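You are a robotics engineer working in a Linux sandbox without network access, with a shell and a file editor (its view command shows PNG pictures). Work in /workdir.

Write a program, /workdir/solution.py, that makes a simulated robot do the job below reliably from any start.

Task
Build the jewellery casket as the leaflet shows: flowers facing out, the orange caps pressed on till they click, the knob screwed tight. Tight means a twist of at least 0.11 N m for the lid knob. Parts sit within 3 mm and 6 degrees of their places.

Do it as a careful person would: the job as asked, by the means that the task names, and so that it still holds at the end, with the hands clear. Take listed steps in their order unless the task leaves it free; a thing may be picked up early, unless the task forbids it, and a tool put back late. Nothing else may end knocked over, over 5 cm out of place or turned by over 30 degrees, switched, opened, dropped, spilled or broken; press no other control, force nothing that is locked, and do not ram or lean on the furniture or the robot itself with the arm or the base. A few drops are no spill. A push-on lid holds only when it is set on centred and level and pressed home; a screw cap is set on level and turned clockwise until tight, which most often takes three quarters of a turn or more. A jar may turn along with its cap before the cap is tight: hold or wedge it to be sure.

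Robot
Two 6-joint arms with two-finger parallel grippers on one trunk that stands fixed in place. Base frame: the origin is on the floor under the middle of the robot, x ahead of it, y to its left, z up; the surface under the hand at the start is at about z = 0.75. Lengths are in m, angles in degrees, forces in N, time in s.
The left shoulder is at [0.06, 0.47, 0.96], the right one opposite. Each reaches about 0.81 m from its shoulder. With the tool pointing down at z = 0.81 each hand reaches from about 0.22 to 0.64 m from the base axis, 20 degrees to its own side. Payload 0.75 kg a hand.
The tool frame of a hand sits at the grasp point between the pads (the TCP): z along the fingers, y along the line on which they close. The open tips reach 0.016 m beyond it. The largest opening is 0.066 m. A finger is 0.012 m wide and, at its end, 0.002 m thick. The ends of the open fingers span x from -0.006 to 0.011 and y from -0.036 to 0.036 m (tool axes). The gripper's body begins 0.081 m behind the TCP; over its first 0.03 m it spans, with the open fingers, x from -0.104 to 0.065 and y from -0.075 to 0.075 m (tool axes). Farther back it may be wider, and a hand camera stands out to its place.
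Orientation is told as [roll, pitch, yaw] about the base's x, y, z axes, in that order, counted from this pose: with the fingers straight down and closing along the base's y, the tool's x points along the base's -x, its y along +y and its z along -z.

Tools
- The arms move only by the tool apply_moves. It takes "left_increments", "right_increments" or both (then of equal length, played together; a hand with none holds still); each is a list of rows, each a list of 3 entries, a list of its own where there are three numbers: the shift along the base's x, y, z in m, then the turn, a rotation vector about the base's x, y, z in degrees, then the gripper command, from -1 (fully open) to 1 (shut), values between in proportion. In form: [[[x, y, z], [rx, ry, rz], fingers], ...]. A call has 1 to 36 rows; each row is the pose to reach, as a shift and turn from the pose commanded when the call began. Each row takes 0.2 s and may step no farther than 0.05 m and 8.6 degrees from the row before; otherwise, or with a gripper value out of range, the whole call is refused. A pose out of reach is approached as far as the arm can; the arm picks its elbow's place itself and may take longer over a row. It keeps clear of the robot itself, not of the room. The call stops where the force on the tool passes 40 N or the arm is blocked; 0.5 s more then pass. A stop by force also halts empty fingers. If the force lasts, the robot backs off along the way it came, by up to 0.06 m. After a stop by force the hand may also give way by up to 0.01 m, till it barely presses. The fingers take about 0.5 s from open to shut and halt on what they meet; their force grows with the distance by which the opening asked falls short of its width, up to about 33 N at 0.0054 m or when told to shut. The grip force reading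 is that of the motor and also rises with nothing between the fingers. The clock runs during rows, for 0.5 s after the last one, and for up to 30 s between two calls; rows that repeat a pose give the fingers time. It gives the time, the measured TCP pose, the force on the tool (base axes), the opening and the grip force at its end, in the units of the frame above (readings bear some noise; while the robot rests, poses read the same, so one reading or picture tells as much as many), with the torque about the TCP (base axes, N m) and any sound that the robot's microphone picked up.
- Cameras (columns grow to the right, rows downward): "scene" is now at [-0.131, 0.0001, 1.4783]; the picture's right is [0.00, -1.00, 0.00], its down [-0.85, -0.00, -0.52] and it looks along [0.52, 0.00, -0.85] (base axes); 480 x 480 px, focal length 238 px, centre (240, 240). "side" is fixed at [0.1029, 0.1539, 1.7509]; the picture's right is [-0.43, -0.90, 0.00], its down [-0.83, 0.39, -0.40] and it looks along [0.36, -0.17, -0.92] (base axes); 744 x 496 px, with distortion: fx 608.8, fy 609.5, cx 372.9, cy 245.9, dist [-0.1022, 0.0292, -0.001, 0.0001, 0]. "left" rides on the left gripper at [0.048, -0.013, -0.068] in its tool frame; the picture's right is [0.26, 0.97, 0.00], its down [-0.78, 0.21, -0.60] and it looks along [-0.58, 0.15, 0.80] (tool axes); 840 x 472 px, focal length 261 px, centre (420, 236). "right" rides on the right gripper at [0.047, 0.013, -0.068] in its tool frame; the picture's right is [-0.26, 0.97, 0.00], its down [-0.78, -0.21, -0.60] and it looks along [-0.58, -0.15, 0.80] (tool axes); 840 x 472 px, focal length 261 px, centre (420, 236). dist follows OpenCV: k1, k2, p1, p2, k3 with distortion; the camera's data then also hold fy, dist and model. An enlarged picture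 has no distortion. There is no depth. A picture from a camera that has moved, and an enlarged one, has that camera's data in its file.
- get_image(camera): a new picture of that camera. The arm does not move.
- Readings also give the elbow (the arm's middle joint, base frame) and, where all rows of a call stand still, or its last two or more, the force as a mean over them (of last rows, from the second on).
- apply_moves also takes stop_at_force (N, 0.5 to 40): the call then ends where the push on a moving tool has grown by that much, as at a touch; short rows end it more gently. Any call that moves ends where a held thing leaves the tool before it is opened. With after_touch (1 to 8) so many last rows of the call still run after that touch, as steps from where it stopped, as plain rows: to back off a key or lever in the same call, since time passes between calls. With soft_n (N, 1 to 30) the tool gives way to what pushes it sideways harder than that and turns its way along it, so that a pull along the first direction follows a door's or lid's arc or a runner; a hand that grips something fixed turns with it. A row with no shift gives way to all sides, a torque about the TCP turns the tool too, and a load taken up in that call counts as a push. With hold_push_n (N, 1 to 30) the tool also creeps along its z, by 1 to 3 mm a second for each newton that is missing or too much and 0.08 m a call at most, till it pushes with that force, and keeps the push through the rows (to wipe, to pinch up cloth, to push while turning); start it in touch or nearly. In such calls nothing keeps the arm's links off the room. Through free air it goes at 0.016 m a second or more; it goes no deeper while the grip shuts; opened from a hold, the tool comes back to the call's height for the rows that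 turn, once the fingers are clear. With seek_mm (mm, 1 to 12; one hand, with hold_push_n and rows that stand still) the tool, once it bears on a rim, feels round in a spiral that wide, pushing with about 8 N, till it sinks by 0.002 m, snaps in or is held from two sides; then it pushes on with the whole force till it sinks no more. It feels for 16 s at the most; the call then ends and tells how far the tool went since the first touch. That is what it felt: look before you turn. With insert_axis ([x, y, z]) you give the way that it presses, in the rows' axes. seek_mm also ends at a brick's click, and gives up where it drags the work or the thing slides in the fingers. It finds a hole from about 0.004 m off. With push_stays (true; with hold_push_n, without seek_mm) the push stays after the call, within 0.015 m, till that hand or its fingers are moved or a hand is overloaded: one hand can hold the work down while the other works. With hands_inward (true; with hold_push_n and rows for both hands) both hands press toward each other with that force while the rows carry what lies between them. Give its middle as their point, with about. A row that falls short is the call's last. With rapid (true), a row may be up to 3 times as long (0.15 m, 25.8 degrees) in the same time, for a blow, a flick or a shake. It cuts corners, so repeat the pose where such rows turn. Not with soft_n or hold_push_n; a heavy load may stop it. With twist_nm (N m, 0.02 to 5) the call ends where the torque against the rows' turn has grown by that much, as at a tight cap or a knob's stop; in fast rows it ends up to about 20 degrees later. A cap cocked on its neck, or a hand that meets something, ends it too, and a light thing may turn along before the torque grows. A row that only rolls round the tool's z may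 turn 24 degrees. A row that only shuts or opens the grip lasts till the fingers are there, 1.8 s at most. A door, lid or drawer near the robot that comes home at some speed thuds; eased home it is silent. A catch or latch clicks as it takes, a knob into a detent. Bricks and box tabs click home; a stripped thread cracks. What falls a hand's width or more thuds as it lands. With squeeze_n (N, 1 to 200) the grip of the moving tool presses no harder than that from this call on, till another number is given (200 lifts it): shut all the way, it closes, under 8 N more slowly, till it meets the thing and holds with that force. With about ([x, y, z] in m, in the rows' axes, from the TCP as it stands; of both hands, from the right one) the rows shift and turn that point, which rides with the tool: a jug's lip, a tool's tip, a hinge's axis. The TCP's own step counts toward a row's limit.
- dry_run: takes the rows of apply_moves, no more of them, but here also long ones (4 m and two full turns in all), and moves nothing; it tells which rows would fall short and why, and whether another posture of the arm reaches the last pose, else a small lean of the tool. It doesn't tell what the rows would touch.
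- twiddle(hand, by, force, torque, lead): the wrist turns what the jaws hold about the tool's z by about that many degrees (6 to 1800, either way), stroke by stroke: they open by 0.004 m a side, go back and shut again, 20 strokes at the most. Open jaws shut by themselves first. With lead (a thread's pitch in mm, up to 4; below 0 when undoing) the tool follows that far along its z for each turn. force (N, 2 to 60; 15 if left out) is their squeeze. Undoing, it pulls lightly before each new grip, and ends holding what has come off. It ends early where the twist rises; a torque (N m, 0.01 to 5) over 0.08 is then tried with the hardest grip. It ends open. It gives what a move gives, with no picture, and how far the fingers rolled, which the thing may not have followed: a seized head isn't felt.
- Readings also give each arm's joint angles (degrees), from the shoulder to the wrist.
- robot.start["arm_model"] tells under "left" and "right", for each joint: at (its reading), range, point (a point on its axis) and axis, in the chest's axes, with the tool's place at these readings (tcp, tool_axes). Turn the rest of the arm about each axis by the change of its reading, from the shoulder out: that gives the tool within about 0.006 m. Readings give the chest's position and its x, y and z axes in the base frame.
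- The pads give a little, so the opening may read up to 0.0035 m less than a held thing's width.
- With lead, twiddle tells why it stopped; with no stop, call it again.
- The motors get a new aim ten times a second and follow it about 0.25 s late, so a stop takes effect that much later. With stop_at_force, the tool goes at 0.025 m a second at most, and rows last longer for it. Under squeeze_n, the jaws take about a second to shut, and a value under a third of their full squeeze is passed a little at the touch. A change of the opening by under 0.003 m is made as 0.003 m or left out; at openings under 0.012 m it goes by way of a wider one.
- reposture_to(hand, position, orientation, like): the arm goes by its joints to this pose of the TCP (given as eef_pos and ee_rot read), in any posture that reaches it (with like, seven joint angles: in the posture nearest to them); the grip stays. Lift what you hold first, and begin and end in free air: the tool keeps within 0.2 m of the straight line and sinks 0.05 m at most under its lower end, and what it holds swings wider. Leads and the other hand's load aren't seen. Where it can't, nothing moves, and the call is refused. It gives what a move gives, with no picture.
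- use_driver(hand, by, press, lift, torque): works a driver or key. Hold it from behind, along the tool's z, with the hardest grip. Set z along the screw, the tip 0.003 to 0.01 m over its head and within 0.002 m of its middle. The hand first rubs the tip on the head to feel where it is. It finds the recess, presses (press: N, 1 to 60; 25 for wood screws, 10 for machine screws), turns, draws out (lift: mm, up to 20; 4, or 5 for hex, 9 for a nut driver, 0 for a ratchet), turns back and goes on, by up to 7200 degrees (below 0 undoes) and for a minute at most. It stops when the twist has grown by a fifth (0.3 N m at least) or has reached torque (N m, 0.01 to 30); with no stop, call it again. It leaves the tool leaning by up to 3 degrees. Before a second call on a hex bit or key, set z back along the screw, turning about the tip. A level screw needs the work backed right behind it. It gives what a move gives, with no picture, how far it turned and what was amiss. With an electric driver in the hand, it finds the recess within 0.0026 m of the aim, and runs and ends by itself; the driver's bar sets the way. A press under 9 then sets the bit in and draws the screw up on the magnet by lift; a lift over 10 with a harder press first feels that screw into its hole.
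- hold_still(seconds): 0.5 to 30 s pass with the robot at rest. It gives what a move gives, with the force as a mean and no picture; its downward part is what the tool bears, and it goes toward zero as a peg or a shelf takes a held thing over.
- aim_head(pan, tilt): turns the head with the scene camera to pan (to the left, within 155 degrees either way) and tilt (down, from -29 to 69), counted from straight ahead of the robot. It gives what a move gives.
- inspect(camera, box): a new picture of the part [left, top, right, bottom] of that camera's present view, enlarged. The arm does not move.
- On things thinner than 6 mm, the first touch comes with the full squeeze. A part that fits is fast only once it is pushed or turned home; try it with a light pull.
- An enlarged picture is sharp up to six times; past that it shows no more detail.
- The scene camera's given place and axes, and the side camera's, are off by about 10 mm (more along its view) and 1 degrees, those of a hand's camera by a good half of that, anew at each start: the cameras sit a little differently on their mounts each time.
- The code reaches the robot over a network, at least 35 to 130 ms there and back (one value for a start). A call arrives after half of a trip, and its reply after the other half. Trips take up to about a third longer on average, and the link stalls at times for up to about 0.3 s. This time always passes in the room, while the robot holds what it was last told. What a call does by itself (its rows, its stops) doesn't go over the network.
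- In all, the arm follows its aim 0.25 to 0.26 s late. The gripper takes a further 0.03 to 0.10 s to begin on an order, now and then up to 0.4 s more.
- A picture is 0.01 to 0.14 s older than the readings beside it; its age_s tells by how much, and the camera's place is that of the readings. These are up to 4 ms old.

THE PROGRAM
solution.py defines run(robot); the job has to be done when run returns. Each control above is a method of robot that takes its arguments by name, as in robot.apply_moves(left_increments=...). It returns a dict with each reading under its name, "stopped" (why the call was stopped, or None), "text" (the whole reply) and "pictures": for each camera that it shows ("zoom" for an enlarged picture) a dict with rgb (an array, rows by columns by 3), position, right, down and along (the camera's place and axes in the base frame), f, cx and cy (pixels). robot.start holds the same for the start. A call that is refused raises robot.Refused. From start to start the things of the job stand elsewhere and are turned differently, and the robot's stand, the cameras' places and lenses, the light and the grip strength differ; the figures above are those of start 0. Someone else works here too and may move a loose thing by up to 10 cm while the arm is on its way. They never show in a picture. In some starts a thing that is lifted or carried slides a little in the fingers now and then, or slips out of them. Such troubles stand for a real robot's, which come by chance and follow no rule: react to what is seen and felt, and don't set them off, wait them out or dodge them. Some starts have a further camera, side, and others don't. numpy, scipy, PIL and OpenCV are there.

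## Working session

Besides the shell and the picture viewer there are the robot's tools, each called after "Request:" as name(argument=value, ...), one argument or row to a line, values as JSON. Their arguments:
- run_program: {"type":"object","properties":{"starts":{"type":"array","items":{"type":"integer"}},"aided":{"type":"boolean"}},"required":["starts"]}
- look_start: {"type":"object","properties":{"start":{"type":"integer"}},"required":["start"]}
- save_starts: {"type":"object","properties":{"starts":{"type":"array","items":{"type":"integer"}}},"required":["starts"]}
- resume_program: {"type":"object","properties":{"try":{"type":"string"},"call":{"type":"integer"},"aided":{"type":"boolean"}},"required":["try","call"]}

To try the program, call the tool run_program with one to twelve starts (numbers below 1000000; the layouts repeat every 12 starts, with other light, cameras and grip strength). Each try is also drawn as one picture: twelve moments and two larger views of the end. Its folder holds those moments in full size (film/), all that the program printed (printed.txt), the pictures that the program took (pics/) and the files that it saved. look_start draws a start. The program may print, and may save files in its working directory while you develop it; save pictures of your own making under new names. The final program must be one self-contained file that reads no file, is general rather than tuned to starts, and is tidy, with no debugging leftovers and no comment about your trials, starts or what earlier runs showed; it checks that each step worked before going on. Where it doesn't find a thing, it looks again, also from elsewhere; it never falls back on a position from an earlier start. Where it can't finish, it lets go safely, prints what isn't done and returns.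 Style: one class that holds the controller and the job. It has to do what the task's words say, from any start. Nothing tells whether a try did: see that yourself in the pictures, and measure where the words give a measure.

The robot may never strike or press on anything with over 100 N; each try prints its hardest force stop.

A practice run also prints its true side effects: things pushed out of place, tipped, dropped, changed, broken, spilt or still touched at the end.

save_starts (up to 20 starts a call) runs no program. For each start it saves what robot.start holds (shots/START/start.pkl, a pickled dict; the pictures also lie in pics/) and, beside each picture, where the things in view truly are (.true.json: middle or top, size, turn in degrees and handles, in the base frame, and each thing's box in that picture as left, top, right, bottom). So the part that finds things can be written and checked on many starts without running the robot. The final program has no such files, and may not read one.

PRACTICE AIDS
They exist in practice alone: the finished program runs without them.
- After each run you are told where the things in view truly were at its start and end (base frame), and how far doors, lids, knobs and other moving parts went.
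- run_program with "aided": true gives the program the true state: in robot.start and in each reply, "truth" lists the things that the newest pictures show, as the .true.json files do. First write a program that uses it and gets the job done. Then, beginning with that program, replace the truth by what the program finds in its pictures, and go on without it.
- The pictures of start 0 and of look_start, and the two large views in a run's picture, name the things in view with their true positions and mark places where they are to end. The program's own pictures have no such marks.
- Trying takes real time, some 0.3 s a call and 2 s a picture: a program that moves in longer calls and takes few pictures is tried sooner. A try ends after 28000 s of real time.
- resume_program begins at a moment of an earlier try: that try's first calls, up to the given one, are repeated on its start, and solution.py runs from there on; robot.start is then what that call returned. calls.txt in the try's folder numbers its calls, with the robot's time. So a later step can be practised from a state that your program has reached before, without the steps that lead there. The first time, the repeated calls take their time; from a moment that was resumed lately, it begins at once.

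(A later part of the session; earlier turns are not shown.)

```bash
cd /workdir/dev; df -h /workdir | tail -1; du -sh ../runs/020_start14 ../runs/020_start14/* | tr '\n' ' '; du -sh ../runs; python3 - <<'E'
import resource,runpy,sys
sys.argv=['t9.py','0']; runpy.run_path('t9.py'); print(resource.getrusage(resource.RUSAGE_SELF).ru_maxrss/1024)
E
cat ../solution.py; cat sl.py
```

```text
/dev/vda        252G  4.0G   78G   5% /
511M	../runs/020_start14 2.5G	../runs
0 [536.  50.] Lpan:l0(10)> Lpan:l40(6) Lpan:l-20 Span:r-20(7)> Span:r35(3) Span:r35(8)> Span:l-20 Ldiv:l30 Sdiv:r0(8)> Sdiv:l-25(4) Sdiv:r-20(6)> Sdiv:l-15 cap:l-30 cap:l40(5) cap:r40(3) cap:r-20 lid:l25 knob:l30 20s
209.07421875
import sys; sys.path.insert(0,'/workdir/dev')
from dbg import *
def run(robot): main(robot, lambda b: b.work())
import sys,glob,re
for r in sys.argv[1].split(','):
  for run in sorted(glob.glob(f'/workdir/runs/{r}*')):
    L=open(run+'/log.txt').read().split('\n'); out=[]; print('==',run[14:])
    for l in L:
        m=re.match(r'\s*(\d+)\s+([\d.]+)\s+(.*)',l)
        if not m:
            if 'Error' in l or 'Unfinished' in l or 'Setback' in l: out.append('\n!! '+l.strip()[:150])
            continue
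        n,t,x=m.groups(); w=x.split()
        if x.startswith('> fit_part'): out.append(f'\n[{n} {float(t):.0f}s] '+' '.join(w[2:4] if w[2] in('long','short') else w[2:3])+':')
        elif x.startswith('> pick'): out.append(f'pick@{n}'+re.search(r'arm=(\w)',x).group(1))
        elif x.startswith('< pick False'): out.append('replan')
        elif re.match(r'> (set_down|enter|watch|survey|press_on|set_on|lay_in|slide_in|search|secure|tighten|tamp)',x): out.append(w[1]+'@'+n)
        elif x.startswith('> sway'): out.append('~')
        elif x.startswith('< lower False'): out.append('STUCK@'+n)
        elif x.startswith('< seated'): out.append(x[2:]+'@'+n)
        elif re.match('STOPPED|SOUND|REFUSED|SETBACK|NOTE',x): out.append(f'<{n} {x[:90]}>')
        elif x.startswith('fit') and len(sys.argv)>2 and float(w[2])<float(sys.argv[2]): out.append(f'(fit {n}_{w[0][3:]} {w[2]})')
    print(' '.join(out).replace('~ ~','~~').replace('~ ~','~~'))
```

Request:
run_program(
  starts=[24,25,26,33,27,28,32,35],
  aided=true,
)

```text
start 24: the program ran to its end; ended at 1404 s after 858 calls; force stops 0; side effects: none; picture: runs/021_start24/film.png
truly, at the start (base frame, m): long painted panel middle [0.606, 0.275, 0.783], turned -90.0 degrees; long painted panel middle [0.551, 0.275, 0.783], turned -90.0 degrees; short painted panel middle [0.606, -0.125, 0.783], turned -90.0 degrees; short painted panel middle [0.546, -0.125, 0.783], turned -90.0 degrees; long divider middle [0.496, 0.275, 0.779], turned -90.0 degrees; short divider middle [0.606, -0.25, 0.779], turned -90.0 degrees; short divider middle [0.546, -0.25, 0.779], turned -90.0 degrees; painted lid middle [0.369, 0.277, 0.78], turned 99.0 degrees; corner cap middle [0.518, -0.133, 0.767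], turned 121.0 degrees; corner cap middle [0.354, -0.186, 0.767], turned -172.0 degrees; corner cap middle [0.384, -0.125, 0.767], turned 76.0 degrees; corner cap middle [0.574, -0.242, 0.767], turned 154.0 degrees; lid knob middle [0.345, 0.035, 0.769], turned -127.0 degrees; grey project board middle [0.491, 0.05, 0.759], turned -90.0 degrees; casket frame middle [0.536, 0.05, 0.792], turned -90.0 degrees; casket leaflet middle [0.74, 0.08, 0.874], turned -90.0 degrees
truly, at the end (base frame, m): long painted panel middle [0.486, 0.051, 0.793], turned -92.0 degrees; long painted panel middle [0.587, 0.048, 0.793], turned 88.0 degrees; short painted panel middle [0.539, 0.125, 0.793], turned 178.0 degrees; short painted panel middle [0.534, -0.025, 0.793], turned -2.0 degrees; long divider middle [0.537, 0.05, 0.789], turned -92.0 degrees; short divider middle [0.537, 0.075, 0.789], turned -2.0 degrees; short divider middle [0.536, 0.025, 0.789], turned -2.0 degrees; painted lid middle [0.536, 0.049, 0.822], turned -93.0 degrees; corner cap middle [0.584, -0.027, 0.829], turned 164.0 degrees; corner cap middle [0.589, 0.123, 0.829], turned 90.0 degrees; corner cap middle [0.484, -0.023, 0.829], turned -164.0 degrees; lid knob middle [0.536, 0.049, 0.839], turned 6.0 degrees; painted t-shirt middle [0.453, 0.589, 0.782], its own corners (two of the hem, then the upper outer ends) [[0.374, 0.585, 0.751], [0.446, 0.593, 0.751], [0.502, 0.491, 0.751], [0.398, 0.666, 0.751]], the middle of its top edge [0.537, 0.567, 0.755], 20% lying open; polishing cloth middle [0.471, -0.605, 0.768], its own corners [[0.403, -0.53, 0.755], [0.385, -0.613, 0.756], [0.553, -0.626, 0.751], [0.512, -0.507, 0.751]], 24% lying open

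start 25: the program ran to its end; ended at 1460 s after 905 calls; force stops 0; side effects: none; picture: runs/021_start25/film.png
truly, at the start (base frame, m): long painted panel middle [0.606, 0.325, 0.783], turned -90.0 degrees; long painted panel middle [0.551, 0.325, 0.783], turned -90.0 degrees; short painted panel middle [0.606, -0.075, 0.783], turned -90.0 degrees; short painted panel middle [0.546, -0.075, 0.783], turned -90.0 degrees; long divider middle [0.496, 0.325, 0.779], turned -90.0 degrees; short divider middle [0.606, -0.2, 0.779], turned -90.0 degrees; short divider middle [0.546, -0.2, 0.779], turned -90.0 degrees; painted lid middle [0.386, 0.397, 0.778], turned -135.0 degrees; corner cap middle [0.504, -0.032, 0.767], turned 142.0 degrees; corner cap middle [0.571, -0.215, 0.767], turned -11.0 degrees; corner cap middle [0.516, -0.075, 0.767], turned -130.0 degrees; corner cap middle [0.388, -0.211, 0.767], turned 82.0 degrees; lid knob middle [0.454, -0.047, 0.769], turned 17.0 degrees; grey project board middle [0.491, 0.1, 0.759], turned -90.0 degrees; casket frame middle [0.536, 0.1, 0.792], turned -90.0 degrees
truly, at the end (base frame, m): long painted panel middle [0.487, 0.1, 0.793], turned -92.0 degrees; long painted panel middle [0.588, 0.096, 0.793], turned 88.0 degrees; short painted panel middle [0.541, 0.174, 0.793], turned 178.0 degrees; short painted panel middle [0.535, 0.023, 0.793], turned -2.0 degrees; long divider middle [0.537, 0.098, 0.789], turned 87.0 degrees; short divider middle [0.538, 0.123, 0.789], turned -3.0 degrees; short divider middle [0.536, 0.073, 0.789], turned -2.0 degrees; painted lid middle [0.538, 0.099, 0.822], turned -93.0 degrees; corner cap middle [0.485, 0.025, 0.829], turned 111.0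 degrees; corner cap middle [0.59, 0.171, 0.829], turned 37.0 degrees; corner cap middle [0.49, 0.175, 0.829], turned -55.0 degrees; corner cap middle [0.585, 0.022, 0.829], turned -80.0 degrees; lid knob middle [0.538, 0.099, 0.839], turned 149.0 degrees; painted t-shirt middle [0.453, 0.639, 0.782], its own corners (two of the hem, then the upper outer ends) [[0.374, 0.635, 0.751], [0.446, 0.643, 0.751], [0.502, 0.541, 0.751], [0.398, 0.716, 0.751]], the middle of its top edge [0.537, 0.617, 0.755], 20% lying open; polishing cloth middle [0.471, -0.555, 0.768], its own corners [[0.403, -0.48, 0.755], [0.385, -0.563, 0.756], [0.552, -0.577, 0.751], [0.512, -0.457, 0.751]], 24% lying open

start 26: the program ran to its end; ended at 1220 s after 773 calls; force stops 0; side effects: none; picture: runs/021_start26/film.png
truly, at the start (base frame, m): long painted panel middle [0.556, 0.325, 0.783], turned -90.0 degrees; long painted panel middle [0.501, 0.325, 0.783], turned -90.0 degrees; short painted panel middle [0.556, -0.075, 0.783], turned -90.0 degrees; short painted panel middle [0.496, -0.075, 0.783], turned -90.0 degrees; long divider middle [0.446, 0.325, 0.779], turned -90.0 degrees; short divider middle [0.556, -0.2, 0.779], turned -90.0 degrees; short divider middle [0.496, -0.2, 0.779], turned -90.0 degrees; painted lid middle [0.356, 0.325, 0.78], turned -90.0 degrees; corner cap middle [0.387, -0.055, 0.767], turned -131.0 degrees; corner cap middle [0.358, -0.119, 0.767], turned -81.0 degrees; corner cap middle [0.422, -0.04, 0.767], turned -117.0 degrees; corner cap middle [0.355, -0.177, 0.767], turned 37.0 degrees; lid knob middle [0.639, -0.246, 0.761], turned -28.0 degrees; grey project board middle [0.441, 0.1, 0.759], turned -90.0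 degrees; casket frame middle [0.486, 0.1, 0.792], turned -90.0 degrees; casket leaflet middle [0.69, 0.13, 0.874], turned -90.0 degrees
truly, at the end (base frame, m): long painted panel middle [0.435, 0.101, 0.793], turned -90.0 degrees; long painted panel middle [0.536, 0.1, 0.793], turned 90.0 degrees; short painted panel middle [0.485, 0.176, 0.793], turned 180.0 degrees; short painted panel middle [0.485, 0.025, 0.793], turned 0.0 degrees; long divider middle [0.485, 0.099, 0.789], turned -91.0 degrees; short divider middle [0.486, 0.124, 0.789], turned 0.0 degrees; short divider middle [0.485, 0.075, 0.789], turned -2.0 degrees; painted lid middle [0.485, 0.1, 0.822], turned -92.0 degrees; corner cap middle [0.535, 0.025, 0.829], turned -152.0 degrees; corner cap middle [0.436, 0.176, 0.829], turned -157.0 degrees; corner cap middle [0.536, 0.175, 0.829], turned 150.0 degrees; corner cap middle [0.435, 0.026, 0.829], turned -145.0 degrees; lid knob middle [0.485, 0.1, 0.839], turned 174.0 degrees; painted t-shirt middle [0.403, 0.639, 0.782], its own corners (two of the hem, then the upper outer ends) [[0.324, 0.635, 0.751], [0.396, 0.643, 0.751], [0.452, 0.541, 0.751], [0.348, 0.716, 0.751]], the middle of its top edge [0.487, 0.617, 0.755], 20% lying open; polishing cloth middle [0.421, -0.555, 0.768], its own corners [[0.353, -0.48, 0.755], [0.335, -0.563, 0.756], [0.502, -0.577, 0.751], [0.462, -0.457, 0.751]], 24% lying open; pencil middle [0.53, 0.72, 0.754], turned -86.0 degrees

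start 33: the program ran to its end; ended at 1538 s after 848 calls; force stops 0; side effects: none; picture: runs/021_start33/film.png
truly, at the start (base frame, m): long painted panel middle [0.606, 0.225, 0.783], turned -90.0 degrees; long painted panel middle [0.551, 0.225, 0.783], turned -90.0 degrees; short painted panel middle [0.606, -0.175, 0.783], turned -90.0 degrees; short painted panel middle [0.546, -0.175, 0.783], turned -90.0 degrees; long divider middle [0.496, 0.225, 0.779], turned -90.0 degrees; short divider middle [0.606, -0.3, 0.779], turned -90.0 degrees; short divider middle [0.546, -0.3, 0.779], turned -90.0 degrees; painted lid middle [0.398, 0.302, 0.777], turned -167.0 degrees; corner cap middle [0.35, -0.167, 0.767], turned -118.0 degrees; corner cap middle [0.665, -0.251, 0.758], turned -80.0 degrees; corner cap middle [0.492, -0.345, 0.767], turned -94.0 degrees; corner cap middle [0.415, -0.402, 0.759], turned -93.0 degrees; lid knob middle [0.359, -0.121, 0.769], turned 90.0 degrees; grey project board middle [0.491, 0.0, 0.759], turned -90.0 degrees; casket frame middle [0.536, 0.0, 0.792], turned -90.0 degrees; casket leaflet middle [0.74, 0.03, 0.874], turned -90.0 degrees
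truly, at the end (base frame, m): long painted panel middle [0.487, 0.0, 0.793], turned -90.0 degrees; long painted panel middle [0.587, 0.0, 0.793], turned 90.0 degrees; short painted panel middle [0.537, 0.075, 0.793], turned 180.0 degrees; short painted panel middle [0.537, -0.075, 0.793], turned 0.0 degrees; long divider middle [0.537, 0.0, 0.789], turned -90.0 degrees; short divider middle [0.538, -0.026, 0.789], turned 180.0 degrees; short divider middle [0.538, 0.025, 0.789], turned 0.0 degrees; painted lid middle [0.398, 0.303, 0.777], turned -168.0 degrees; corner cap middle [0.587, 0.075, 0.829], turned -89.0 degrees; corner cap middle [0.665, -0.251, 0.758], turned -80.0 degrees; corner cap middle [0.487, 0.075, 0.829], turned 41.0 degrees; corner cap middle [0.415, -0.402, 0.759], turned -93.0 degrees; lid knob middle [0.359, -0.121, 0.769], turned 90.0 degrees; cotton bud middle [0.685, -0.36, 0.752], turned 70.0 degrees; polishing cloth middle [0.471, -0.655, 0.768], its own corners [[0.403, -0.58, 0.755], [0.384, -0.663, 0.756], [0.552, -0.677, 0.751], [0.512, -0.557, 0.751]], 24% lying open; cotton bud middle [0.708, -0.385, 0.752], turned 81.0 degrees
                                                ^^^^^^^^^^^^^^^^^^^^^^^^^^^^^^^^^^^^^^^
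RuntimeError: too many setbacks

start 27: the program ran to its end; ended at 1095 s after 708 calls; force stops 0; side effects: none; picture: runs/021_start27/film.png
truly, at the start (base frame, m): long painted panel middle [0.506, 0.425, 0.783], turned -90.0 degrees; long painted panel middle [0.451, 0.425, 0.783], turned -90.0 degrees; short painted panel middle [0.506, 0.025, 0.783], turned -90.0 degrees; short painted panel middle [0.446, 0.025, 0.783], turned -90.0 degrees; long divider middle [0.396, 0.425, 0.779], turned -90.0 degrees; short divider middle [0.506, -0.1, 0.779], turned -90.0 degrees; short divider middle [0.446, -0.1, 0.779], turned -90.0 degrees; painted lid middle [0.277, 0.372, 0.779], turned -84.0 degrees; corner cap middle [0.413, 0.019, 0.767], turned 142.0 degrees; corner cap middle [0.298, -0.088, 0.767], turned -16.0 degrees; corner cap middle [0.239, 0.081, 0.767], turned 180.0 degrees; corner cap middle [0.518, -0.168, 0.767], turned -7.0 degrees; lid knob middle [0.238, 0.165, 0.769], turned 132.0 degrees; blue paint jar lid middle [0.625, -0.075, 0.785], turned -80.0 degrees; casket frame middle [0.436, 0.2, 0.792], turned -90.0 degrees; grey project board middle [0.391, 0.2, 0.759], turned -90.0 degrees
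truly, at the end (base frame, m): long painted panel middle [0.488, 0.199, 0.793], turned 90.0 degrees; long painted panel middle [0.387, 0.199, 0.793], turned -90.0 degrees; short painted panel middle [0.438, 0.124, 0.793], turned 0.0 degrees; short painted panel middle [0.437, 0.274, 0.793], turned 180.0 degrees; long divider middle [0.438, 0.199, 0.789], turned -90.0 degrees; short divider middle [0.438, 0.224, 0.789], turned -1.0 degrees; short divider middle [0.438, 0.174, 0.789], turned -1.0 degrees; painted lid middle [0.438, 0.198, 0.822], turned -90.0 degrees; corner cap middle [0.487, 0.124, 0.829], turned 128.0 degrees; corner cap middle [0.387, 0.124, 0.829], turned 103.0 degrees; corner cap middle [0.387, 0.274, 0.829], turned -165.0 degrees; corner cap middle [0.487, 0.274, 0.829], turned 68.0 degrees; lid knob middle [0.438, 0.198, 0.839], turned -19.0 degrees; polishing cloth middle [0.371, -0.455, 0.768], its own corners [[0.303, -0.38, 0.755], [0.285, -0.463, 0.756], [0.453, -0.476, 0.751], [0.412, -0.357, 0.751]], 24% lying open; painted t-shirt middle [0.353, 0.739, 0.782], its own corners (two of the hem, then the upper outer ends) [[0.274, 0.735, 0.751], [0.346, 0.743, 0.751], [0.402, 0.641, 0.751], [0.298, 0.816, 0.751]], the middle of its top edge [0.437, 0.717, 0.755], 20% lying open

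start 28: the program ran to its end; ended at 1203 s after 761 calls; force stops 0; side effects: none; picture: runs/021_start28/film.png
truly, at the start (base frame, m): long painted panel middle [0.506, 0.225, 0.783], turned -90.0 degrees; long painted panel middle [0.451, 0.225, 0.783], turned -90.0 degrees; short painted panel middle [0.506, -0.175, 0.783], turned -90.0 degrees; short painted panel middle [0.446, -0.175, 0.783], turned -90.0 degrees; long divider middle [0.396, 0.225, 0.779], turned -90.0 degrees; short divider middle [0.506, -0.3, 0.779], turned -90.0 degrees; short divider middle [0.446, -0.3, 0.779], turned -90.0 degrees; painted lid middle [0.321, 0.303, 0.777], turned -81.0 degrees; corner cap middle [0.395, -0.137, 0.767], turned -64.0 degrees; corner cap middle [0.243, -0.021, 0.767], turned 126.0 degrees; corner cap middle [0.304, -0.323, 0.767], turned -41.0 degrees; corner cap middle [0.273, -0.156, 0.767], turned 124.0 degrees; lid knob middle [0.266, -0.213, 0.769], turned -77.0 degrees; casket frame middle [0.436, 0.0, 0.792], turned -90.0 degrees; grey project board middle [0.391, 0.0, 0.759], turned -90.0 degrees; casket leaflet middle [0.64, 0.03, 0.874], turned -90.0 degrees
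truly, at the end (base frame, m): long painted panel middle [0.387, 0.0, 0.793], turned -92.0 degrees; long painted panel middle [0.488, -0.003, 0.793], turned 88.0 degrees; short painted panel middle [0.435, -0.076, 0.793], turned -2.0 degrees; short painted panel middle [0.44, 0.074, 0.793], turned 178.0 degrees; long divider middle [0.438, -0.002, 0.789], turned -92.0 degrees; short divider middle [0.438, 0.023, 0.789], turned 176.0 degrees; short divider middle [0.437, -0.027, 0.789], turned 178.0 degrees; painted lid middle [0.437, -0.002, 0.822], turned -93.0 degrees; corner cap middle [0.485, -0.078, 0.829], turned -51.0 degrees; corner cap middle [0.49, 0.072, 0.829], turned 138.0 degrees; corner cap middle [0.39, 0.076, 0.829], turned -177.0 degrees; corner cap middle [0.385, -0.074, 0.829], turned 110.0 degrees; lid knob middle [0.437, -0.002, 0.839], turned -36.0 degrees; painted t-shirt middle [0.353, 0.539, 0.782], its own corners (two of the hem, then the upper outer ends) [[0.274, 0.535, 0.751], [0.346, 0.543, 0.751], [0.402, 0.441, 0.751], [0.298, 0.616, 0.751]], the middle of its top edge [0.437, 0.517, 0.755], 20% lying open; polishing cloth middle [0.371, -0.655, 0.768], its own corners [[0.303, -0.58, 0.755], [0.284, -0.663, 0.756], [0.452, -0.677, 0.751], [0.412, -0.557, 0.751]], 24% lying open; pencil middle [0.48, 0.62, 0.754], turned -86.0 degrees

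start 32: the program ran to its end; ended at 1185 s after 771 calls; force stops 0; side effects: none; picture: runs/021_start32/film.png
truly, at the start (base frame, m): long painted panel middle [0.556, 0.275, 0.783], turned -90.0 degrees; long painted panel middle [0.501, 0.275, 0.783], turned -90.0 degrees; short painted panel middle [0.556, -0.125, 0.783], turned -90.0 degrees; short painted panel middle [0.496, -0.125, 0.783], turned -90.0 degrees; long divider middle [0.446, 0.275, 0.779], turned -90.0 degrees; short divider middle [0.556, -0.25, 0.779], turned -90.0 degrees; short divider middle [0.496, -0.25, 0.779], turned -90.0 degrees; painted lid middle [0.324, 0.227, 0.78], turned -101.0 degrees; corner cap middle [0.318, -0.238, 0.767], turned 137.0 degrees; corner cap middle [0.378, -0.109, 0.767], turned 100.0 degrees; corner cap middle [0.377, -0.197, 0.767], turned -111.0 degrees; corner cap middle [0.415, -0.119, 0.767], turned -65.0 degrees; lid knob middle [0.414, -0.302, 0.769], turned 140.0 degrees; grey project board middle [0.441, 0.05, 0.759], turned -90.0 degrees; casket frame middle [0.486, 0.05, 0.792], turned -90.0 degrees; casket leaflet middle [0.69, 0.08, 0.874], turned -90.0 degrees
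truly, at the end (base frame, m): long painted panel middle [0.436, 0.051, 0.793], turned -91.0 degrees; long painted panel middle [0.537, 0.049, 0.793], turned 89.0 degrees; short painted panel middle [0.487, 0.125, 0.793], turned 179.0 degrees; short painted panel middle [0.486, -0.026, 0.793], turned -1.0 degrees; long divider middle [0.487, 0.049, 0.789], turned -91.0 degrees; short divider middle [0.487, 0.074, 0.789], turned -2.0 degrees; short divider middle [0.486, 0.024, 0.789], turned -1.0 degrees; painted lid middle [0.487, 0.049, 0.822], turned -92.0 degrees; corner cap middle [0.536, -0.026, 0.829], turned -59.0 degrees; corner cap middle [0.538, 0.124, 0.829], turned 85.0 degrees; corner cap middle [0.436, -0.025, 0.829], turned 114.0 degrees; corner cap middle [0.438, 0.125, 0.829], turned 12.0 degrees; lid knob middle [0.487, 0.049, 0.839], turned 137.0 degrees; painted t-shirt middle [0.403, 0.589, 0.782], its own corners (two of the hem, then the upper outer ends) [[0.324, 0.585, 0.751], [0.396, 0.593, 0.751], [0.452, 0.491, 0.751], [0.348, 0.666, 0.751]], the middle of its top edge [0.487, 0.567, 0.755], 20% lying open; polishing cloth middle [0.421, -0.605, 0.768], its own corners [[0.353, -0.53, 0.755], [0.335, -0.613, 0.756], [0.502, -0.627, 0.751], [0.462, -0.507, 0.751]], 24% lying open

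start 35: the program ran to its end; ended at 139 s after 73 calls; force stops 0; side effects: casket wall back is still touched; picture: runs/021_start35/film.png
truly, at the start (base frame, m): long painted panel middle [0.556, 0.225, 0.783], turned -90.0 degrees; long painted panel middle [0.501, 0.225, 0.783], turned -90.0 degrees; short painted panel middle [0.556, -0.175, 0.783], turned -90.0 degrees; short painted panel middle [0.496, -0.175, 0.783], turned -90.0 degrees; long divider middle [0.446, 0.225, 0.779], turned -90.0 degrees; short divider middle [0.556, -0.3, 0.779], turned -90.0 degrees; short divider middle [0.496, -0.3, 0.779], turned -90.0 degrees; painted lid middle [0.367, 0.186, 0.78], turned 87.0 degrees; corner cap middle [0.314, -0.162, 0.767], turned 140.0 degrees; corner cap middle [0.349, -0.168, 0.767], turned -47.0 degrees; corner cap middle [0.525, -0.369, 0.767], turned 35.0 degrees; corner cap middle [0.464, -0.279, 0.767], turned 175.0 degrees; lid knob middle [0.378, -0.294, 0.769], turned 75.0 degrees; grey project board middle [0.441, 0.0, 0.759], turned -90.0 degrees; casket frame middle [0.486, 0.0, 0.792], turned -90.0 degrees; cotton bud middle [0.635, -0.36, 0.752], turned 70.0 degrees
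truly, at the end (base frame, m): long painted panel middle [0.557, 0.223, 0.783], turned -90.0 degrees; long painted panel middle [0.354, 0.005, 0.83], turned 61.0 degrees; short painted panel middle [0.556, -0.177, 0.783], turned -90.0 degrees; short painted panel middle [0.496, -0.177, 0.783], turned -90.0 degrees; long divider middle [0.447, 0.224, 0.779], turned -90.0 degrees; short divider middle [0.556, -0.302, 0.779], turned -90.0 degrees; short divider middle [0.496, -0.302, 0.779], turned -90.0 degrees; painted lid middle [0.37, 0.183, 0.782], turned 88.0 degrees; corner cap middle [0.314, -0.163, 0.767], turned 140.0 degrees; corner cap middle [0.349, -0.169, 0.767], turned -47.0 degrees; corner cap middle [0.525, -0.371, 0.767], turned 35.0 degrees; corner cap middle [0.464, -0.281, 0.767], turned 175.0 degrees; lid knob middle [0.378, -0.296, 0.769], turned 75.0 degrees; casket frame middle [0.309, 0.03, 0.797], turned -120.0 degrees; grey project board middle [0.442, -0.002, 0.759], turned -90.0 degrees; casket leaflet middle [0.69, 0.03, 0.874], turned -90.0 degrees
                                                ^^^^^^^^^^^^^^^^^^^^^^^^^^^^^^^^^^^^^^^
RuntimeError: too many setbacks
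```

```bash
cd /workdir/dev; python3 sl.py 021 | cut -c1-420
```

```text
== 021_start24
survey@0 watch@5 watch@9 
[15 31s] long panel: pick@15l set_down@29 STUCK@36 pick@39l slide_in@51 enter@55 ~ secure@93 
[95 163s] long panel: pick@95l slide_in@110 enter@113 ~~~ secure@141 
[143 239s] short panel: pick@143r set_down@156 STUCK@163 pick@166r slide_in@179 enter@182 ~ secure@209 
[211 348s] short panel: pick@211r set_down@224 STUCK@231 pick@234l slide_in@247 enter@250 ~~~~~ secure@287 
[289 479s] long divider: pick@289l slide_in@301 enter@304 ~~~~ enter@324 ~~~ STUCK@340 secure@342 
[344 565s] short divider: pick@344r set_down@357 STUCK@364 pick@367l slide_in@382 enter@385 ~~~~~~~~ enter@414 ~~~~~~ secure@437 
[439 740s] short divider: pick@439r set_down@452 STUCK@459 pick@462l slide_in@475 enter@478 ~~ enter@501 ~~ secure@520 
[522 879s] cap: pick@522l press_on@535 set_on@535 <553 SOUND snap> secure@556 
[558 924s] cap: pick@558l press_on@572 set_on@572 <588 SOUND snap> secure@591 
[593 972s] cap: pick@593r press_on@608 set_on@608 ~ <626 SOUND snap> secure@629 
[631 1031s] cap: search@631 survey@631 <636 SETBACK Setback a cap cannot be taken to its seat> survey@636 
[639 1046s] cap: <639 SETBACK Setback a cap cannot be taken to its seat> survey@639 
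[642 1050s] cap: pick@642r press_on@655 set_on@655 <670 SOUND snap> secure@673 
[675 1091s] lid: pick@675l lay_in@688 enter@692 ~ secure@706 
[708 1147s] knob: pick@708l set_on@722 secure@739 tighten@739 <843 STOPPED apply_moves stopped in row 7 (left hand): the torque grew by the amount asked; the> <850 STOPPED apply_moves stopped in row 4 (left hand): the torque grew by the amount asked; the>
== 021_start25
survey@0 watch@5 watch@9 
[14 28s] long panel: pick@14l slide_in@27 enter@31 ~~~~~~ STUCK@74 secure@76 
[78 136s] long panel: pick@78l slide_in@91 enter@94 ~ secure@123 
[125 208s] short panel: pick@125r set_down@140 STUCK@147 pick@150l slide_in@163 enter@167 ~~ secure@196 
[198 336s] short panel: pick@198r set_down@214 STUCK@221 pick@224l slide_in@237 enter@240 ~ STUCK@265 secure@267 
[269 456s] long divider: pick@269l slide_in@281 enter@285 ~ enter@303 ~~~ secure@322 
[324 540s] short divider: pick@324r set_down@337 STUCK@343 pick@346l slide_in@360 enter@363 ~ enter@384 ~~ secure@402 
[404 668s] short divider: pick@404r <408 SETBACK Setback the short divider is not where it was> survey@409 
[417 691s] short divider: pick@417r set_down@431 STUCK@439 pick@442l slide_in@455 enter@458 enter@497 secure@512 
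[514 835s] cap: pick@514r press_on@528 set_on@528 <547 SOUND snap> secure@550 
[552 898s] cap: pick@552r set_down@567 STUCK@575 pick@578l press_on@593 set_on@593 <607 SOUND snap> secure@610 
[612 994s] cap: pick@612r set_down@626 STUCK@634 pick@637l press_on@653 set_on@653 <670 SOUND snap> secure@673 
[675 1089s] cap: pick@675r press_on@689 set_on@689 <705 SOUND snap> secure@708 
[710 1139s] lid: pick@710l lay_in@723 enter@726 ~ secure@742 
[744 1191s] knob: pick@744l set_on@758 secure@776 tighten@776 <869 STOPPED apply_moves stopped in row 5 (left hand): the torque grew by the amount asked; the> watch@900
== 021_start26
survey@0 watch@5 watch@9 
[15 34s] long panel: pick@15l slide_in@30 enter@34 ~ secure@59 
[61 110s] long panel: pick@61l slide_in@73 enter@76 ~~ secure@109 
[111 181s] short panel: pick@111r set_down@124 STUCK@131 pick@134l slide_in@147 enter@150 ~ secure@178 
[180 292s] short panel: pick@180r set_down@193 STUCK@200 pick@203l slide_in@217 enter@220 secure@244 
[246 398s] long divider: pick@246l slide_in@258 enter@261 ~ enter@279 secure@292 
[294 461s] short divider: pick@294r set_down@307 STUCK@315 pick@318l slide_in@331 enter@334 ~~ enter@358 secure@378 
[380 595s] short divider: pick@380r set_down@393 STUCK@400 pick@403l slide_in@416 enter@419 ~~ enter@444 secure@463 
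[465 726s] cap: pick@465l press_on@478 set_on@478 <492 SOUND snap> secure@495 
[497 762s] cap: pick@497l press_on@513 set_on@513 <529 SOUND snap> secure@532 
[534 816s] cap: pick@534l press_on@548 set_on@548 <562 SOUND snap> secure@565 
[567 856s] cap: pick@567r press_on@582 set_on@582 <598 SOUND snap> secure@601 
[603 905s] lid: pick@603l lay_in@617 enter@620 secure@632 
[634 952s] knob: pick@634r replan pick@639r set_down@654 STUCK@662 pick@665l set_on@682 secure@700 tighten@700 <762 STOPPED apply_moves stopped in row 8 (left hand): the torque grew by the amount asked; the>
== 021_start27
survey@0 watch@5 watch@9 
[14 26s] long panel: pick@14l slide_in@27 enter@31 ~~~ secure@59 
[61 108s] long panel: pick@61l slide_in@73 enter@76 secure@99 
[101 163s] short panel: pick@101l slide_in@113 enter@116 secure@142 
[144 228s] short panel: pick@144l slide_in@158 enter@161 ~ secure@188 
[190 297s] long divider: pick@190l slide_in@202 enter@205 ~~~ enter@225 ~ secure@239 
[241 374s] short divider: pick@241r set_down@254 STUCK@261 pick@264l slide_in@277 enter@280 enter@301 secure@318 
[320 503s] short divider: pick@320r set_down@333 STUCK@341 pick@344l slide_in@357 enter@360 ~~~ enter@384 secure@402 
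[404 638s] cap: pick@404l press_on@417 set_on@417 <432 SOUND snap> secure@435 
[437 676s] cap: pick@437l press_on@450 set_on@450 <465 SOUND snap> secure@468 
[470 715s] cap: pick@470l press_on@483 set_on@483 <497 SOUND snap> secure@500 
[502 758s] cap: pick@502r set_down@518 STUCK@526 pick@529l press_on@543 set_on@543 <558 SOUND snap> secure@561 
[563 850s] lid: pick@563l lay_in@575 enter@578 ~ STUCK@593 secure@595 
[597 897s] knob: pick@597l set_on@611 secure@626 tighten@626
== 021_start28
survey@0 watch@5 watch@9 
[14 27s] long panel: pick@14l slide_in@27 <31 SETBACK Setback the long panel has slid too far in the fingers> set_down@32 STUCK@39 survey@42 
[46 95s] long panel: pick@46l slide_in@58 enter@62 secure@98 
[100 176s] long panel: pick@100l slide_in@113 enter@116 ~~ secure@143 
[145 244s] short panel: pick@145r set_down@158 STUCK@165 pick@168l slide_in@181 enter@184 secure@209 
[211 352s] short panel: pick@211r slide_in@226 enter@229 ~~~~~~~~ STUCK@271 secure@273 
[275 464s] long divider: pick@275l slide_in@288 enter@291 ~ enter@308 ~ secure@322 
[324 537s] short divider: pick@324r slide_in@338 enter@341 ~~~~ enter@363 ~~ secure@386 
[388 640s] short divider: pick@388r slide_in@402 enter@405 ~~ enter@427 ~ secure@445 
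[447 726s] cap: pick@447l press_on@462 set_on@462 ~ <479 SOUND snap> secure@482 
[484 780s] cap: pick@484r press_on@498 set_on@498 <516 SOUND snap> secure@519 
[521 832s] cap: pick@521r press_on@534 set_on@534 <549 SOUND snap> secure@552 
[554 876s] cap: pick@554r press_on@567 set_on@567 <582 SOUND snap> secure@585 
[587 913s] lid: pick@587l lay_in@601 enter@604 ~ secure@617 
[619 960s] knob: pick@619r set_on@633 secure@647 tighten@647 <740 STOPPED apply_moves stopped in row 6 (left hand): the torque grew by the amount asked; the>
== 021_start32
survey@0 watch@5 watch@9 
[14 31s] long panel: pick@14l slide_in@27 enter@31 ~~~ STUCK@60 secure@62 
[64 113s] long panel: pick@64l slide_in@76 enter@79 ~~~ STUCK@107 secure@109 
[111 179s] short panel: pick@111r set_down@124 STUCK@131 pick@134r slide_in@146 enter@149 ~ secure@177 
[179 282s] short panel: pick@179r set_down@191 STUCK@198 pick@201l slide_in@214 enter@217 ~~~~~~ STUCK@252 secure@254 
[256 406s] long divider: pick@256l slide_in@268 enter@271 enter@289 ~ secure@304 
[306 474s] short divider: pick@306r set_down@319 STUCK@326 pick@329l slide_in@342 enter@345 ~~ enter@371 secure@385 
[387 602s] short divider: pick@387r set_down@400 STUCK@407 pick@410l slide_in@423 enter@426 enter@443 ~ secure@460 
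[462 716s] cap: pick@462l press_on@475 set_on@475 <490 SOUND snap> secure@493 
[495 756s] cap: pick@495l press_on@511 set_on@511 <526 SOUND snap> secure@529 
[531 807s] cap: pick@531r press_on@547 set_on@547 ~ <564 SOUND snap> secure@567 
[569 863s] cap: pick@569r press_on@582 set_on@582 <597 SOUND snap> secure@600 
[602 907s] lid: pick@602l lay_in@616 enter@619 ~~ secure@633 
[635 957s] knob: pick@635r set_on@649 secure@665 tighten@665
== 021_start33
survey@0 watch@5 watch@10 
[17 37s] long panel: pick@17l set_down@31 STUCK@38 pick@41l slide_in@54 enter@57 ~ secure@81 
[83 140s] long panel: pick@83l slide_in@96 enter@99 secure@122 
[124 198s] short panel: pick@124r set_down@137 STUCK@144 pick@147r slide_in@159 enter@162 ~~~~~ secure@192 
[194 308s] short panel: pick@194r set_down@207 STUCK@213 pick@216l slide_in@229 enter@232 ~ secure@260 
[262 408s] long divider: pick@262l slide_in@274 enter@277 ~~~~ enter@312 ~~ secure@325 
[327 498s] short divider: pick@327r set_down@342 STUCK@349 pick@352l slide_in@365 enter@368 enter@388 ~ secure@407 
[409 627s] short divider: pick@409r <413 SETBACK Setback the short divider is not where it was> survey@414 
[422 650s] short divider: pick@422r slide_in@434 enter@437 ~~~ enter@469 ~ secure@486 
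[488 745s] cap: pick@488l press_on@503 set_on@503 <518 SOUND snap> secure@521 
[523 795s] cap: pick@523r replan pick@528r press_on@541 set_on@541 <555 SOUND snap> secure@558 
[560 846s] cap: pick@560r replan pick@565r watch@570 replan pick@574r watch@578 replan pick@582r watch@586 replan pick@590r watch@594 replan pick@598r watch@602 replan pick@606r watch@610 replan pick@614r watch@618 replan pick@622r watch@626 replan pick@630r watch@634 replan pick@638r watch@642 replan pick@646r watch@650 replan <654 SETBACK Setback a cap cannot be taken to its seat> survey@655 
[659 1127s] cap: pick@659r replan pick@663r watch@667 replan pick@671r watch@675 replan pick@679r watch@683 replan pick@687r watch@691 replan pick@695r watch@699 replan pick@703r watch@707 replan pick@711r watch@715 replan pick@719r watch@723 replan pick@727r watch@731 replan pick@735r watch@739 replan pick@743r watch@747 replan <751 SETBACK Setback a cap cannot be taken to its seat> survey@752 
[756 1338s] cap: pick@756r replan pick@760r watch@764 replan pick@768r watch@772 replan pick@776r watch@780 replan pick@784r watch@788 replan pick@792r watch@796 replan pick@800r watch@804 replan pick@808r watch@812 replan pick@816r watch@820 replan pick@824r watch@828 replan pick@832r watch@836 replan pick@840r watch@844 replan <848 SETBACK Setback a cap cannot be taken to its seat> 
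!! raise Setback(f'a {kind.name} cannot be taken to its seat') 
!! casket.Setback: a cap cannot be taken to its seat 
!! if self.robot.setbacks > self.patience: self.checkpoint(); raise RuntimeError('too many setbacks') 
!! RuntimeError: too many setbacks
== 021_start35
survey@0 watch@5 watch@10 
[17 37s] long panel: pick@17l slide_in@31 enter@35 ~~~~~~~~ STUCK@61 <61 SETBACK Setback the long panel is stuck> set_down@62 <65 SETBACK Setback the board is not where it was> set_down@66 <69 SETBACK Setback the board is not where it was> set_down@70 <73 SETBACK Setback the board is not where it was> 
!! raise Setback('the board is not where it was') 
!! casket.Setback: the board is not where it was 
!! if self.robot.setbacks > self.patience: self.checkpoint(); raise RuntimeError('too many setbacks') 
!! RuntimeError: too many setbacks
```

View /workdir/runs/021_start35/film.png

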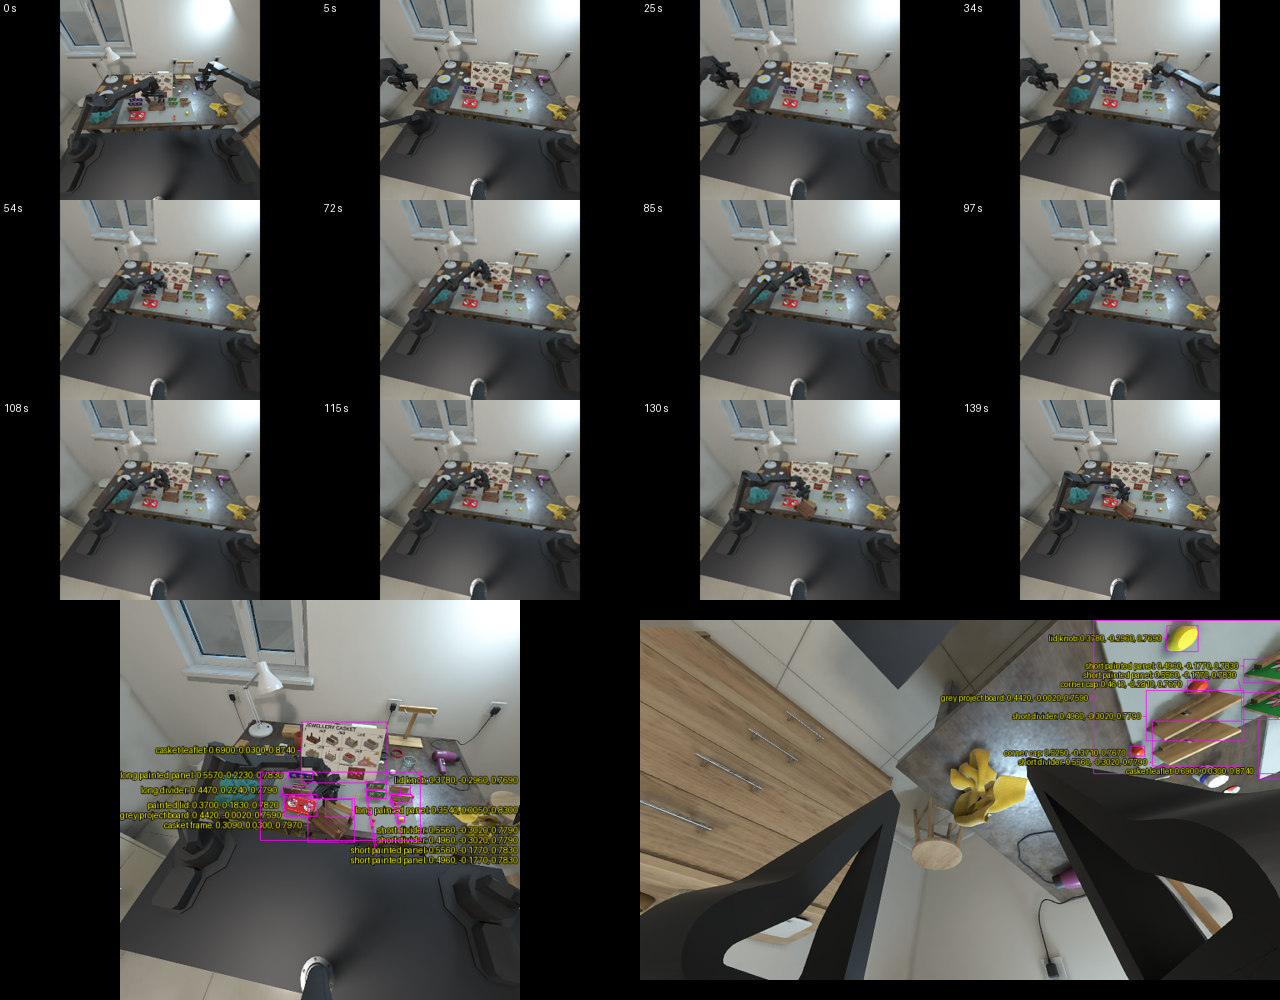

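```bash
cd /workdir/dev; cat ll.py | head -30; python3 ll.py 021_start35 30 66 f | cut -c1-190; cat tr.py
```

```text
import sys,glob,re
run=glob.glob(f'/workdir/runs/{sys.argv[1]}*')[0]; a,b=int(sys.argv[2]),int(sys.argv[3]); o=sys.argv[4] if len(sys.argv)>4 else ''
for l in open(run+'/log.txt'):
    m=re.match(r'\s*(\d+)\s+[\d.]+\s+(.*)',l)
    if not m or not a<=int(m.group(1))<=b: continue
    x=m.group(2)
    if re.match(r'> (sway|check_load|enlarge|best_leg)|< (enlarge|lower True|best_leg|pick True)|CHECK',x): continue
    if x.startswith('look') and 'l' not in o: continue
    if x.startswith('fit') and 'f' not in o: continue
    if x.startswith('play') and 'P' in o: continue
    if 'q' not in o: x=re.sub(r'dq \[[^]]*\]','',x)
    if 's' not in o: x=re.sub(r' sd .*','',x)
    x=re.sub(r'\{T=.*','',x); x=re.sub(r'(\.\d)\d',r'\1',x) if not x.startswith('fit') else x; x=re.sub(r'\s+',' ',x).replace('[ ','[').replace(' ]',']').replace('. ',' ').replace('.]',']')
    print(m.group(1),x[:150])
30 fit1 share 0.91 n 492 d [-0.02 0.27 -0.19 -0.01 0.01 -0.02]
30 fit2 share 0.86 n 187 d [0.3 -0.11 -0.02 -0.01 0.34 0.04]
30 > raise_load left
31 play 5 at [15.6 225.0 28.0] miss [0.1 -0.0 0.1] [0.0 -0.1 0.0] F [-0 -1 -4] gap 3.8
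31 > slide_in left T[50 0 10 -0 0 180]
33 play 40 at [48.2 3.3 76.6] miss [-0.5 1.0 -10.2] [0.2 0.5 0.2] F [-1 1 -0] gap 3.8
33 > see_load left True
35 fit1 share 0.81 n 267 d [0.93 -1.5 1.19 -0.18 -0.31 0.03]
35 fit2 share 0.78 n 228 d [0.03 0.02 0.07 0.03 -0.05 0]
35 fit3 share 0.96 n 247 d [0.03 -0.37 -0.28 -0.44 -0.02 -0.13]
35 < see_load True
35 > enter left T[50 0 10 -0 0 180] T[0 -1.3 55.2 -3.4 0 0] [0.3,0.7] 
36 play 2 at [49.5 2.5 72.2] miss [-0.4 1.1 0.0] [0.1 -0.0 -0.2] F [7 -5 -2] gap 3.8
36 > see_load left True
38 fit1 share 0.81 n 274 d [0.18 -0.11 0.17 0.01 -0.05 0.07]
38 fit2 share 0.80 n 235 d [0.01 0.04 0.06 0.03 -0.04 0.03]
38 fit3 share 0.97 n 247 d [-0.01 -0.09 -0.13 -0.05 0.03 -0.03]
38 < see_load True
38 > line_up left T[50 1.3 65.2 -0 5.4 -179.9] [[0 70.4 0],[-0 -70.4 -0],[-0 -70.4 -0],[-0 -70.4 -0],[-0 -70.4 -0]] 2 [0.3,0.7]
39 play 5 at [49.7 2.5 67.1] miss [-0.2 1.1 -1.0] [0.2 0.2 -0.0] F [3 -2 -3] gap 3.8
40 play 4 at [49.7 2.3 67.9] miss [-0.3 0.9 0.7] [0.1 0.1 -0.0] F [6 -3 -2] gap 3.8
41 play 4 at [49.1 2.8 57.4] miss [-0.8 1.4 -9.7] [0.3 0.4 0.1] F [10 -8 0] gap 3.8
42 play 6 at [51.7 0.6 73.1] miss [1.7 -0.7 5.8] [-0.4 -0.5 0.1] F [11 -8 -1] gap 3.8
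43 play 5 at [50.9 1.2 69.3] miss [0.9 -0.1 0.8] [-0.1 -0.1 0.1] F [-6 5 1] gap 3.8
43 > lower left T[50 1.3 61.2 -0 5.4 -179.9] 
44 play 4 at [49.7 2.5 63.7] miss [-0.2 1.1 -3.7] [0.2 0.1 0.2] F [8 -6 1] gap 3.8
45 play 4 at [49.8 1.9 60.5] miss [-0.1 0.5 -0.7] [0.0 0.1 0.1] F [-1 0 -4] gap 3.8
45 > lower left T[50 -1.5 60.2 -0 4.1 -179.9] 
46 play 4 at [49.8 -1.1 62.6] miss [-0.1 0.4 2.7] [0.2 0.2 0.2] F [2 -2 -2] gap 3.8
47 play 11 at [49.4 -1.9 63.1] miss [-0.5 -0.3 2.1] [-0.2 0.0 0.1] F [3 -2 -4] gap 3.8
48 play 11 at [51.1 1.5 53.9] miss [1.1 3.0 -6.9] [0.4 0.3 0.0] F [-1 2 1] gap 3.8
48 > lower left T[50 -1.5 59 -0 3.2 -179.9] 
48 > lower left T[50 -1.5 57.7 -0 2.2 -179.9] 
48 > lower left T[50 -1.4 56 -0 1.2 -179.9] 
48 > see_load left True
50 fit1 share 0.77 n 275 d [0.46 -0.07 0.04 -0.05 -0.23 -0.37]
50 fit2 share 0.81 n 250 d [0.21 -0.22 -0.03 -0.01 -0 -0.29]
50 fit3 share 0.88 n 220 d [0.33 1.43 0.66 2.16 0.03 -0.94]
50 < see_load True
50 > lower left T[50.1 -0.3 17 0 0 179.8] 
51 play 6 at [50.8 1.1 50.7] miss [0.7 1.4 2.4] [0.1 -0.1 -0.0] F [13 -7 0] gap 3.8
52 play 6 at [51.4 2.0 46.3] miss [1.2 2.3 1.6] [0.1 -0.1 0.0] F [-6 7 6] gap 3.8
53 play 6 at [51.3 2.6 42.6] miss [1.1 2.9 2.2] [0.2 -0.0 0.0] F [-6 8 5] gap 3.8
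54 play 6 at [51.5 2.6 41.1] miss [1.3 2.9 4.4] [0.0 0.0 0.0] F [2 3 10] gap 3.9
55 play 11 at [52.5 1.8 40.9] miss [2.4 2.1 1.8] [0.0 0.2 0.1] F [-15 15 3] gap 3.9
56 play 11 at [51.2 2.3 42.0] miss [1.0 2.6 3.1] [0.1 -0.2 -0.1] F [9 -5 -1] gap 3.8
57 play 11 at [51.8 1.2 41.2] miss [1.7 1.5 1.1] [0.0 0.0 0.0] F [-9 10 3] gap 3.8
58 play 6 at [52.0 1.4 40.3] miss [1.9 1.7 5.1] [-0.0 0.0 0.1] F [9 -2 7] gap 3.8
59 play 11 at [51.3 1.7 40.6] miss [1.1 2.0 2.3] [-0.0 -0.0 0.2] F [3 -0 3] gap 3.8
60 play 11 at [52.5 1.1 40.2] miss [2.3 1.4 1.6] [-0.1 0.0 0.2] F [-13 13 3] gap 3.9
61 play 11 at [50.8 1.7 40.9] miss [0.7 2.0 2.6] [0.0 -0.3 0.1] F [14 -8 1] gap 3.8
61 < lower False
61 SETBACK Setback the long panel is stuck
61 > withdraw left
61 > raise_load left
62 play 7 at [50.4 2.1 78.8] miss [-0.4 0.3 -2.2] [0.1 0.1 -0.0] F [-2 1 -6] gap 3.8
62 > set_down left T[-135 10 0 0 0 150]
63 play 17 at [-132.3 7.0 40.9] miss [2.6 -2.9 10.9] [-0.9 -0.6 0.0] F [-2 4 11] gap 3.8
63 > see_load left
65 fit1 share 0.13 n 70 d [-0.12 2.86 -2.06 0.33 0.2 0.23]
65 fit2 share 0.15 n 75 d [-0.33 3.39 -1.64 0.1 0.35 0.88]
65 > lose_board
65 SETBACK Setback the board is not where it was
65 > withdraw left
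65 > raise_load left
66 play 5 at [-132.5 8.2 64.2] miss [-0.1 1.3 -4.4] [0.5 0.2 -0.0] F [-0 0 -6] gap 3.8
66 > set_down left T[-135 10 0 0 0 150]
import sys,pickle,glob
run=glob.glob(f'/workdir/runs/{sys.argv[1]}*')[0]; a,b=int(sys.argv[2]),int(sys.argv[3])
f=open(run+'/calls.pkl','rb'); last=None
while 1:
    try: n,name,kw,r=pickle.load(f)
    except EOFError: break
    if a<=n<=b and r.get('truth') and name in('get_image','inspect'):
        s=sorted(([round(v*1000) for v in t['centre']],round(t['yaw']),t['tilt']) for t in r['truth'] if sys.argv[4] in t['name'])
        if s!=last: print(n,*s)
        last=s
```

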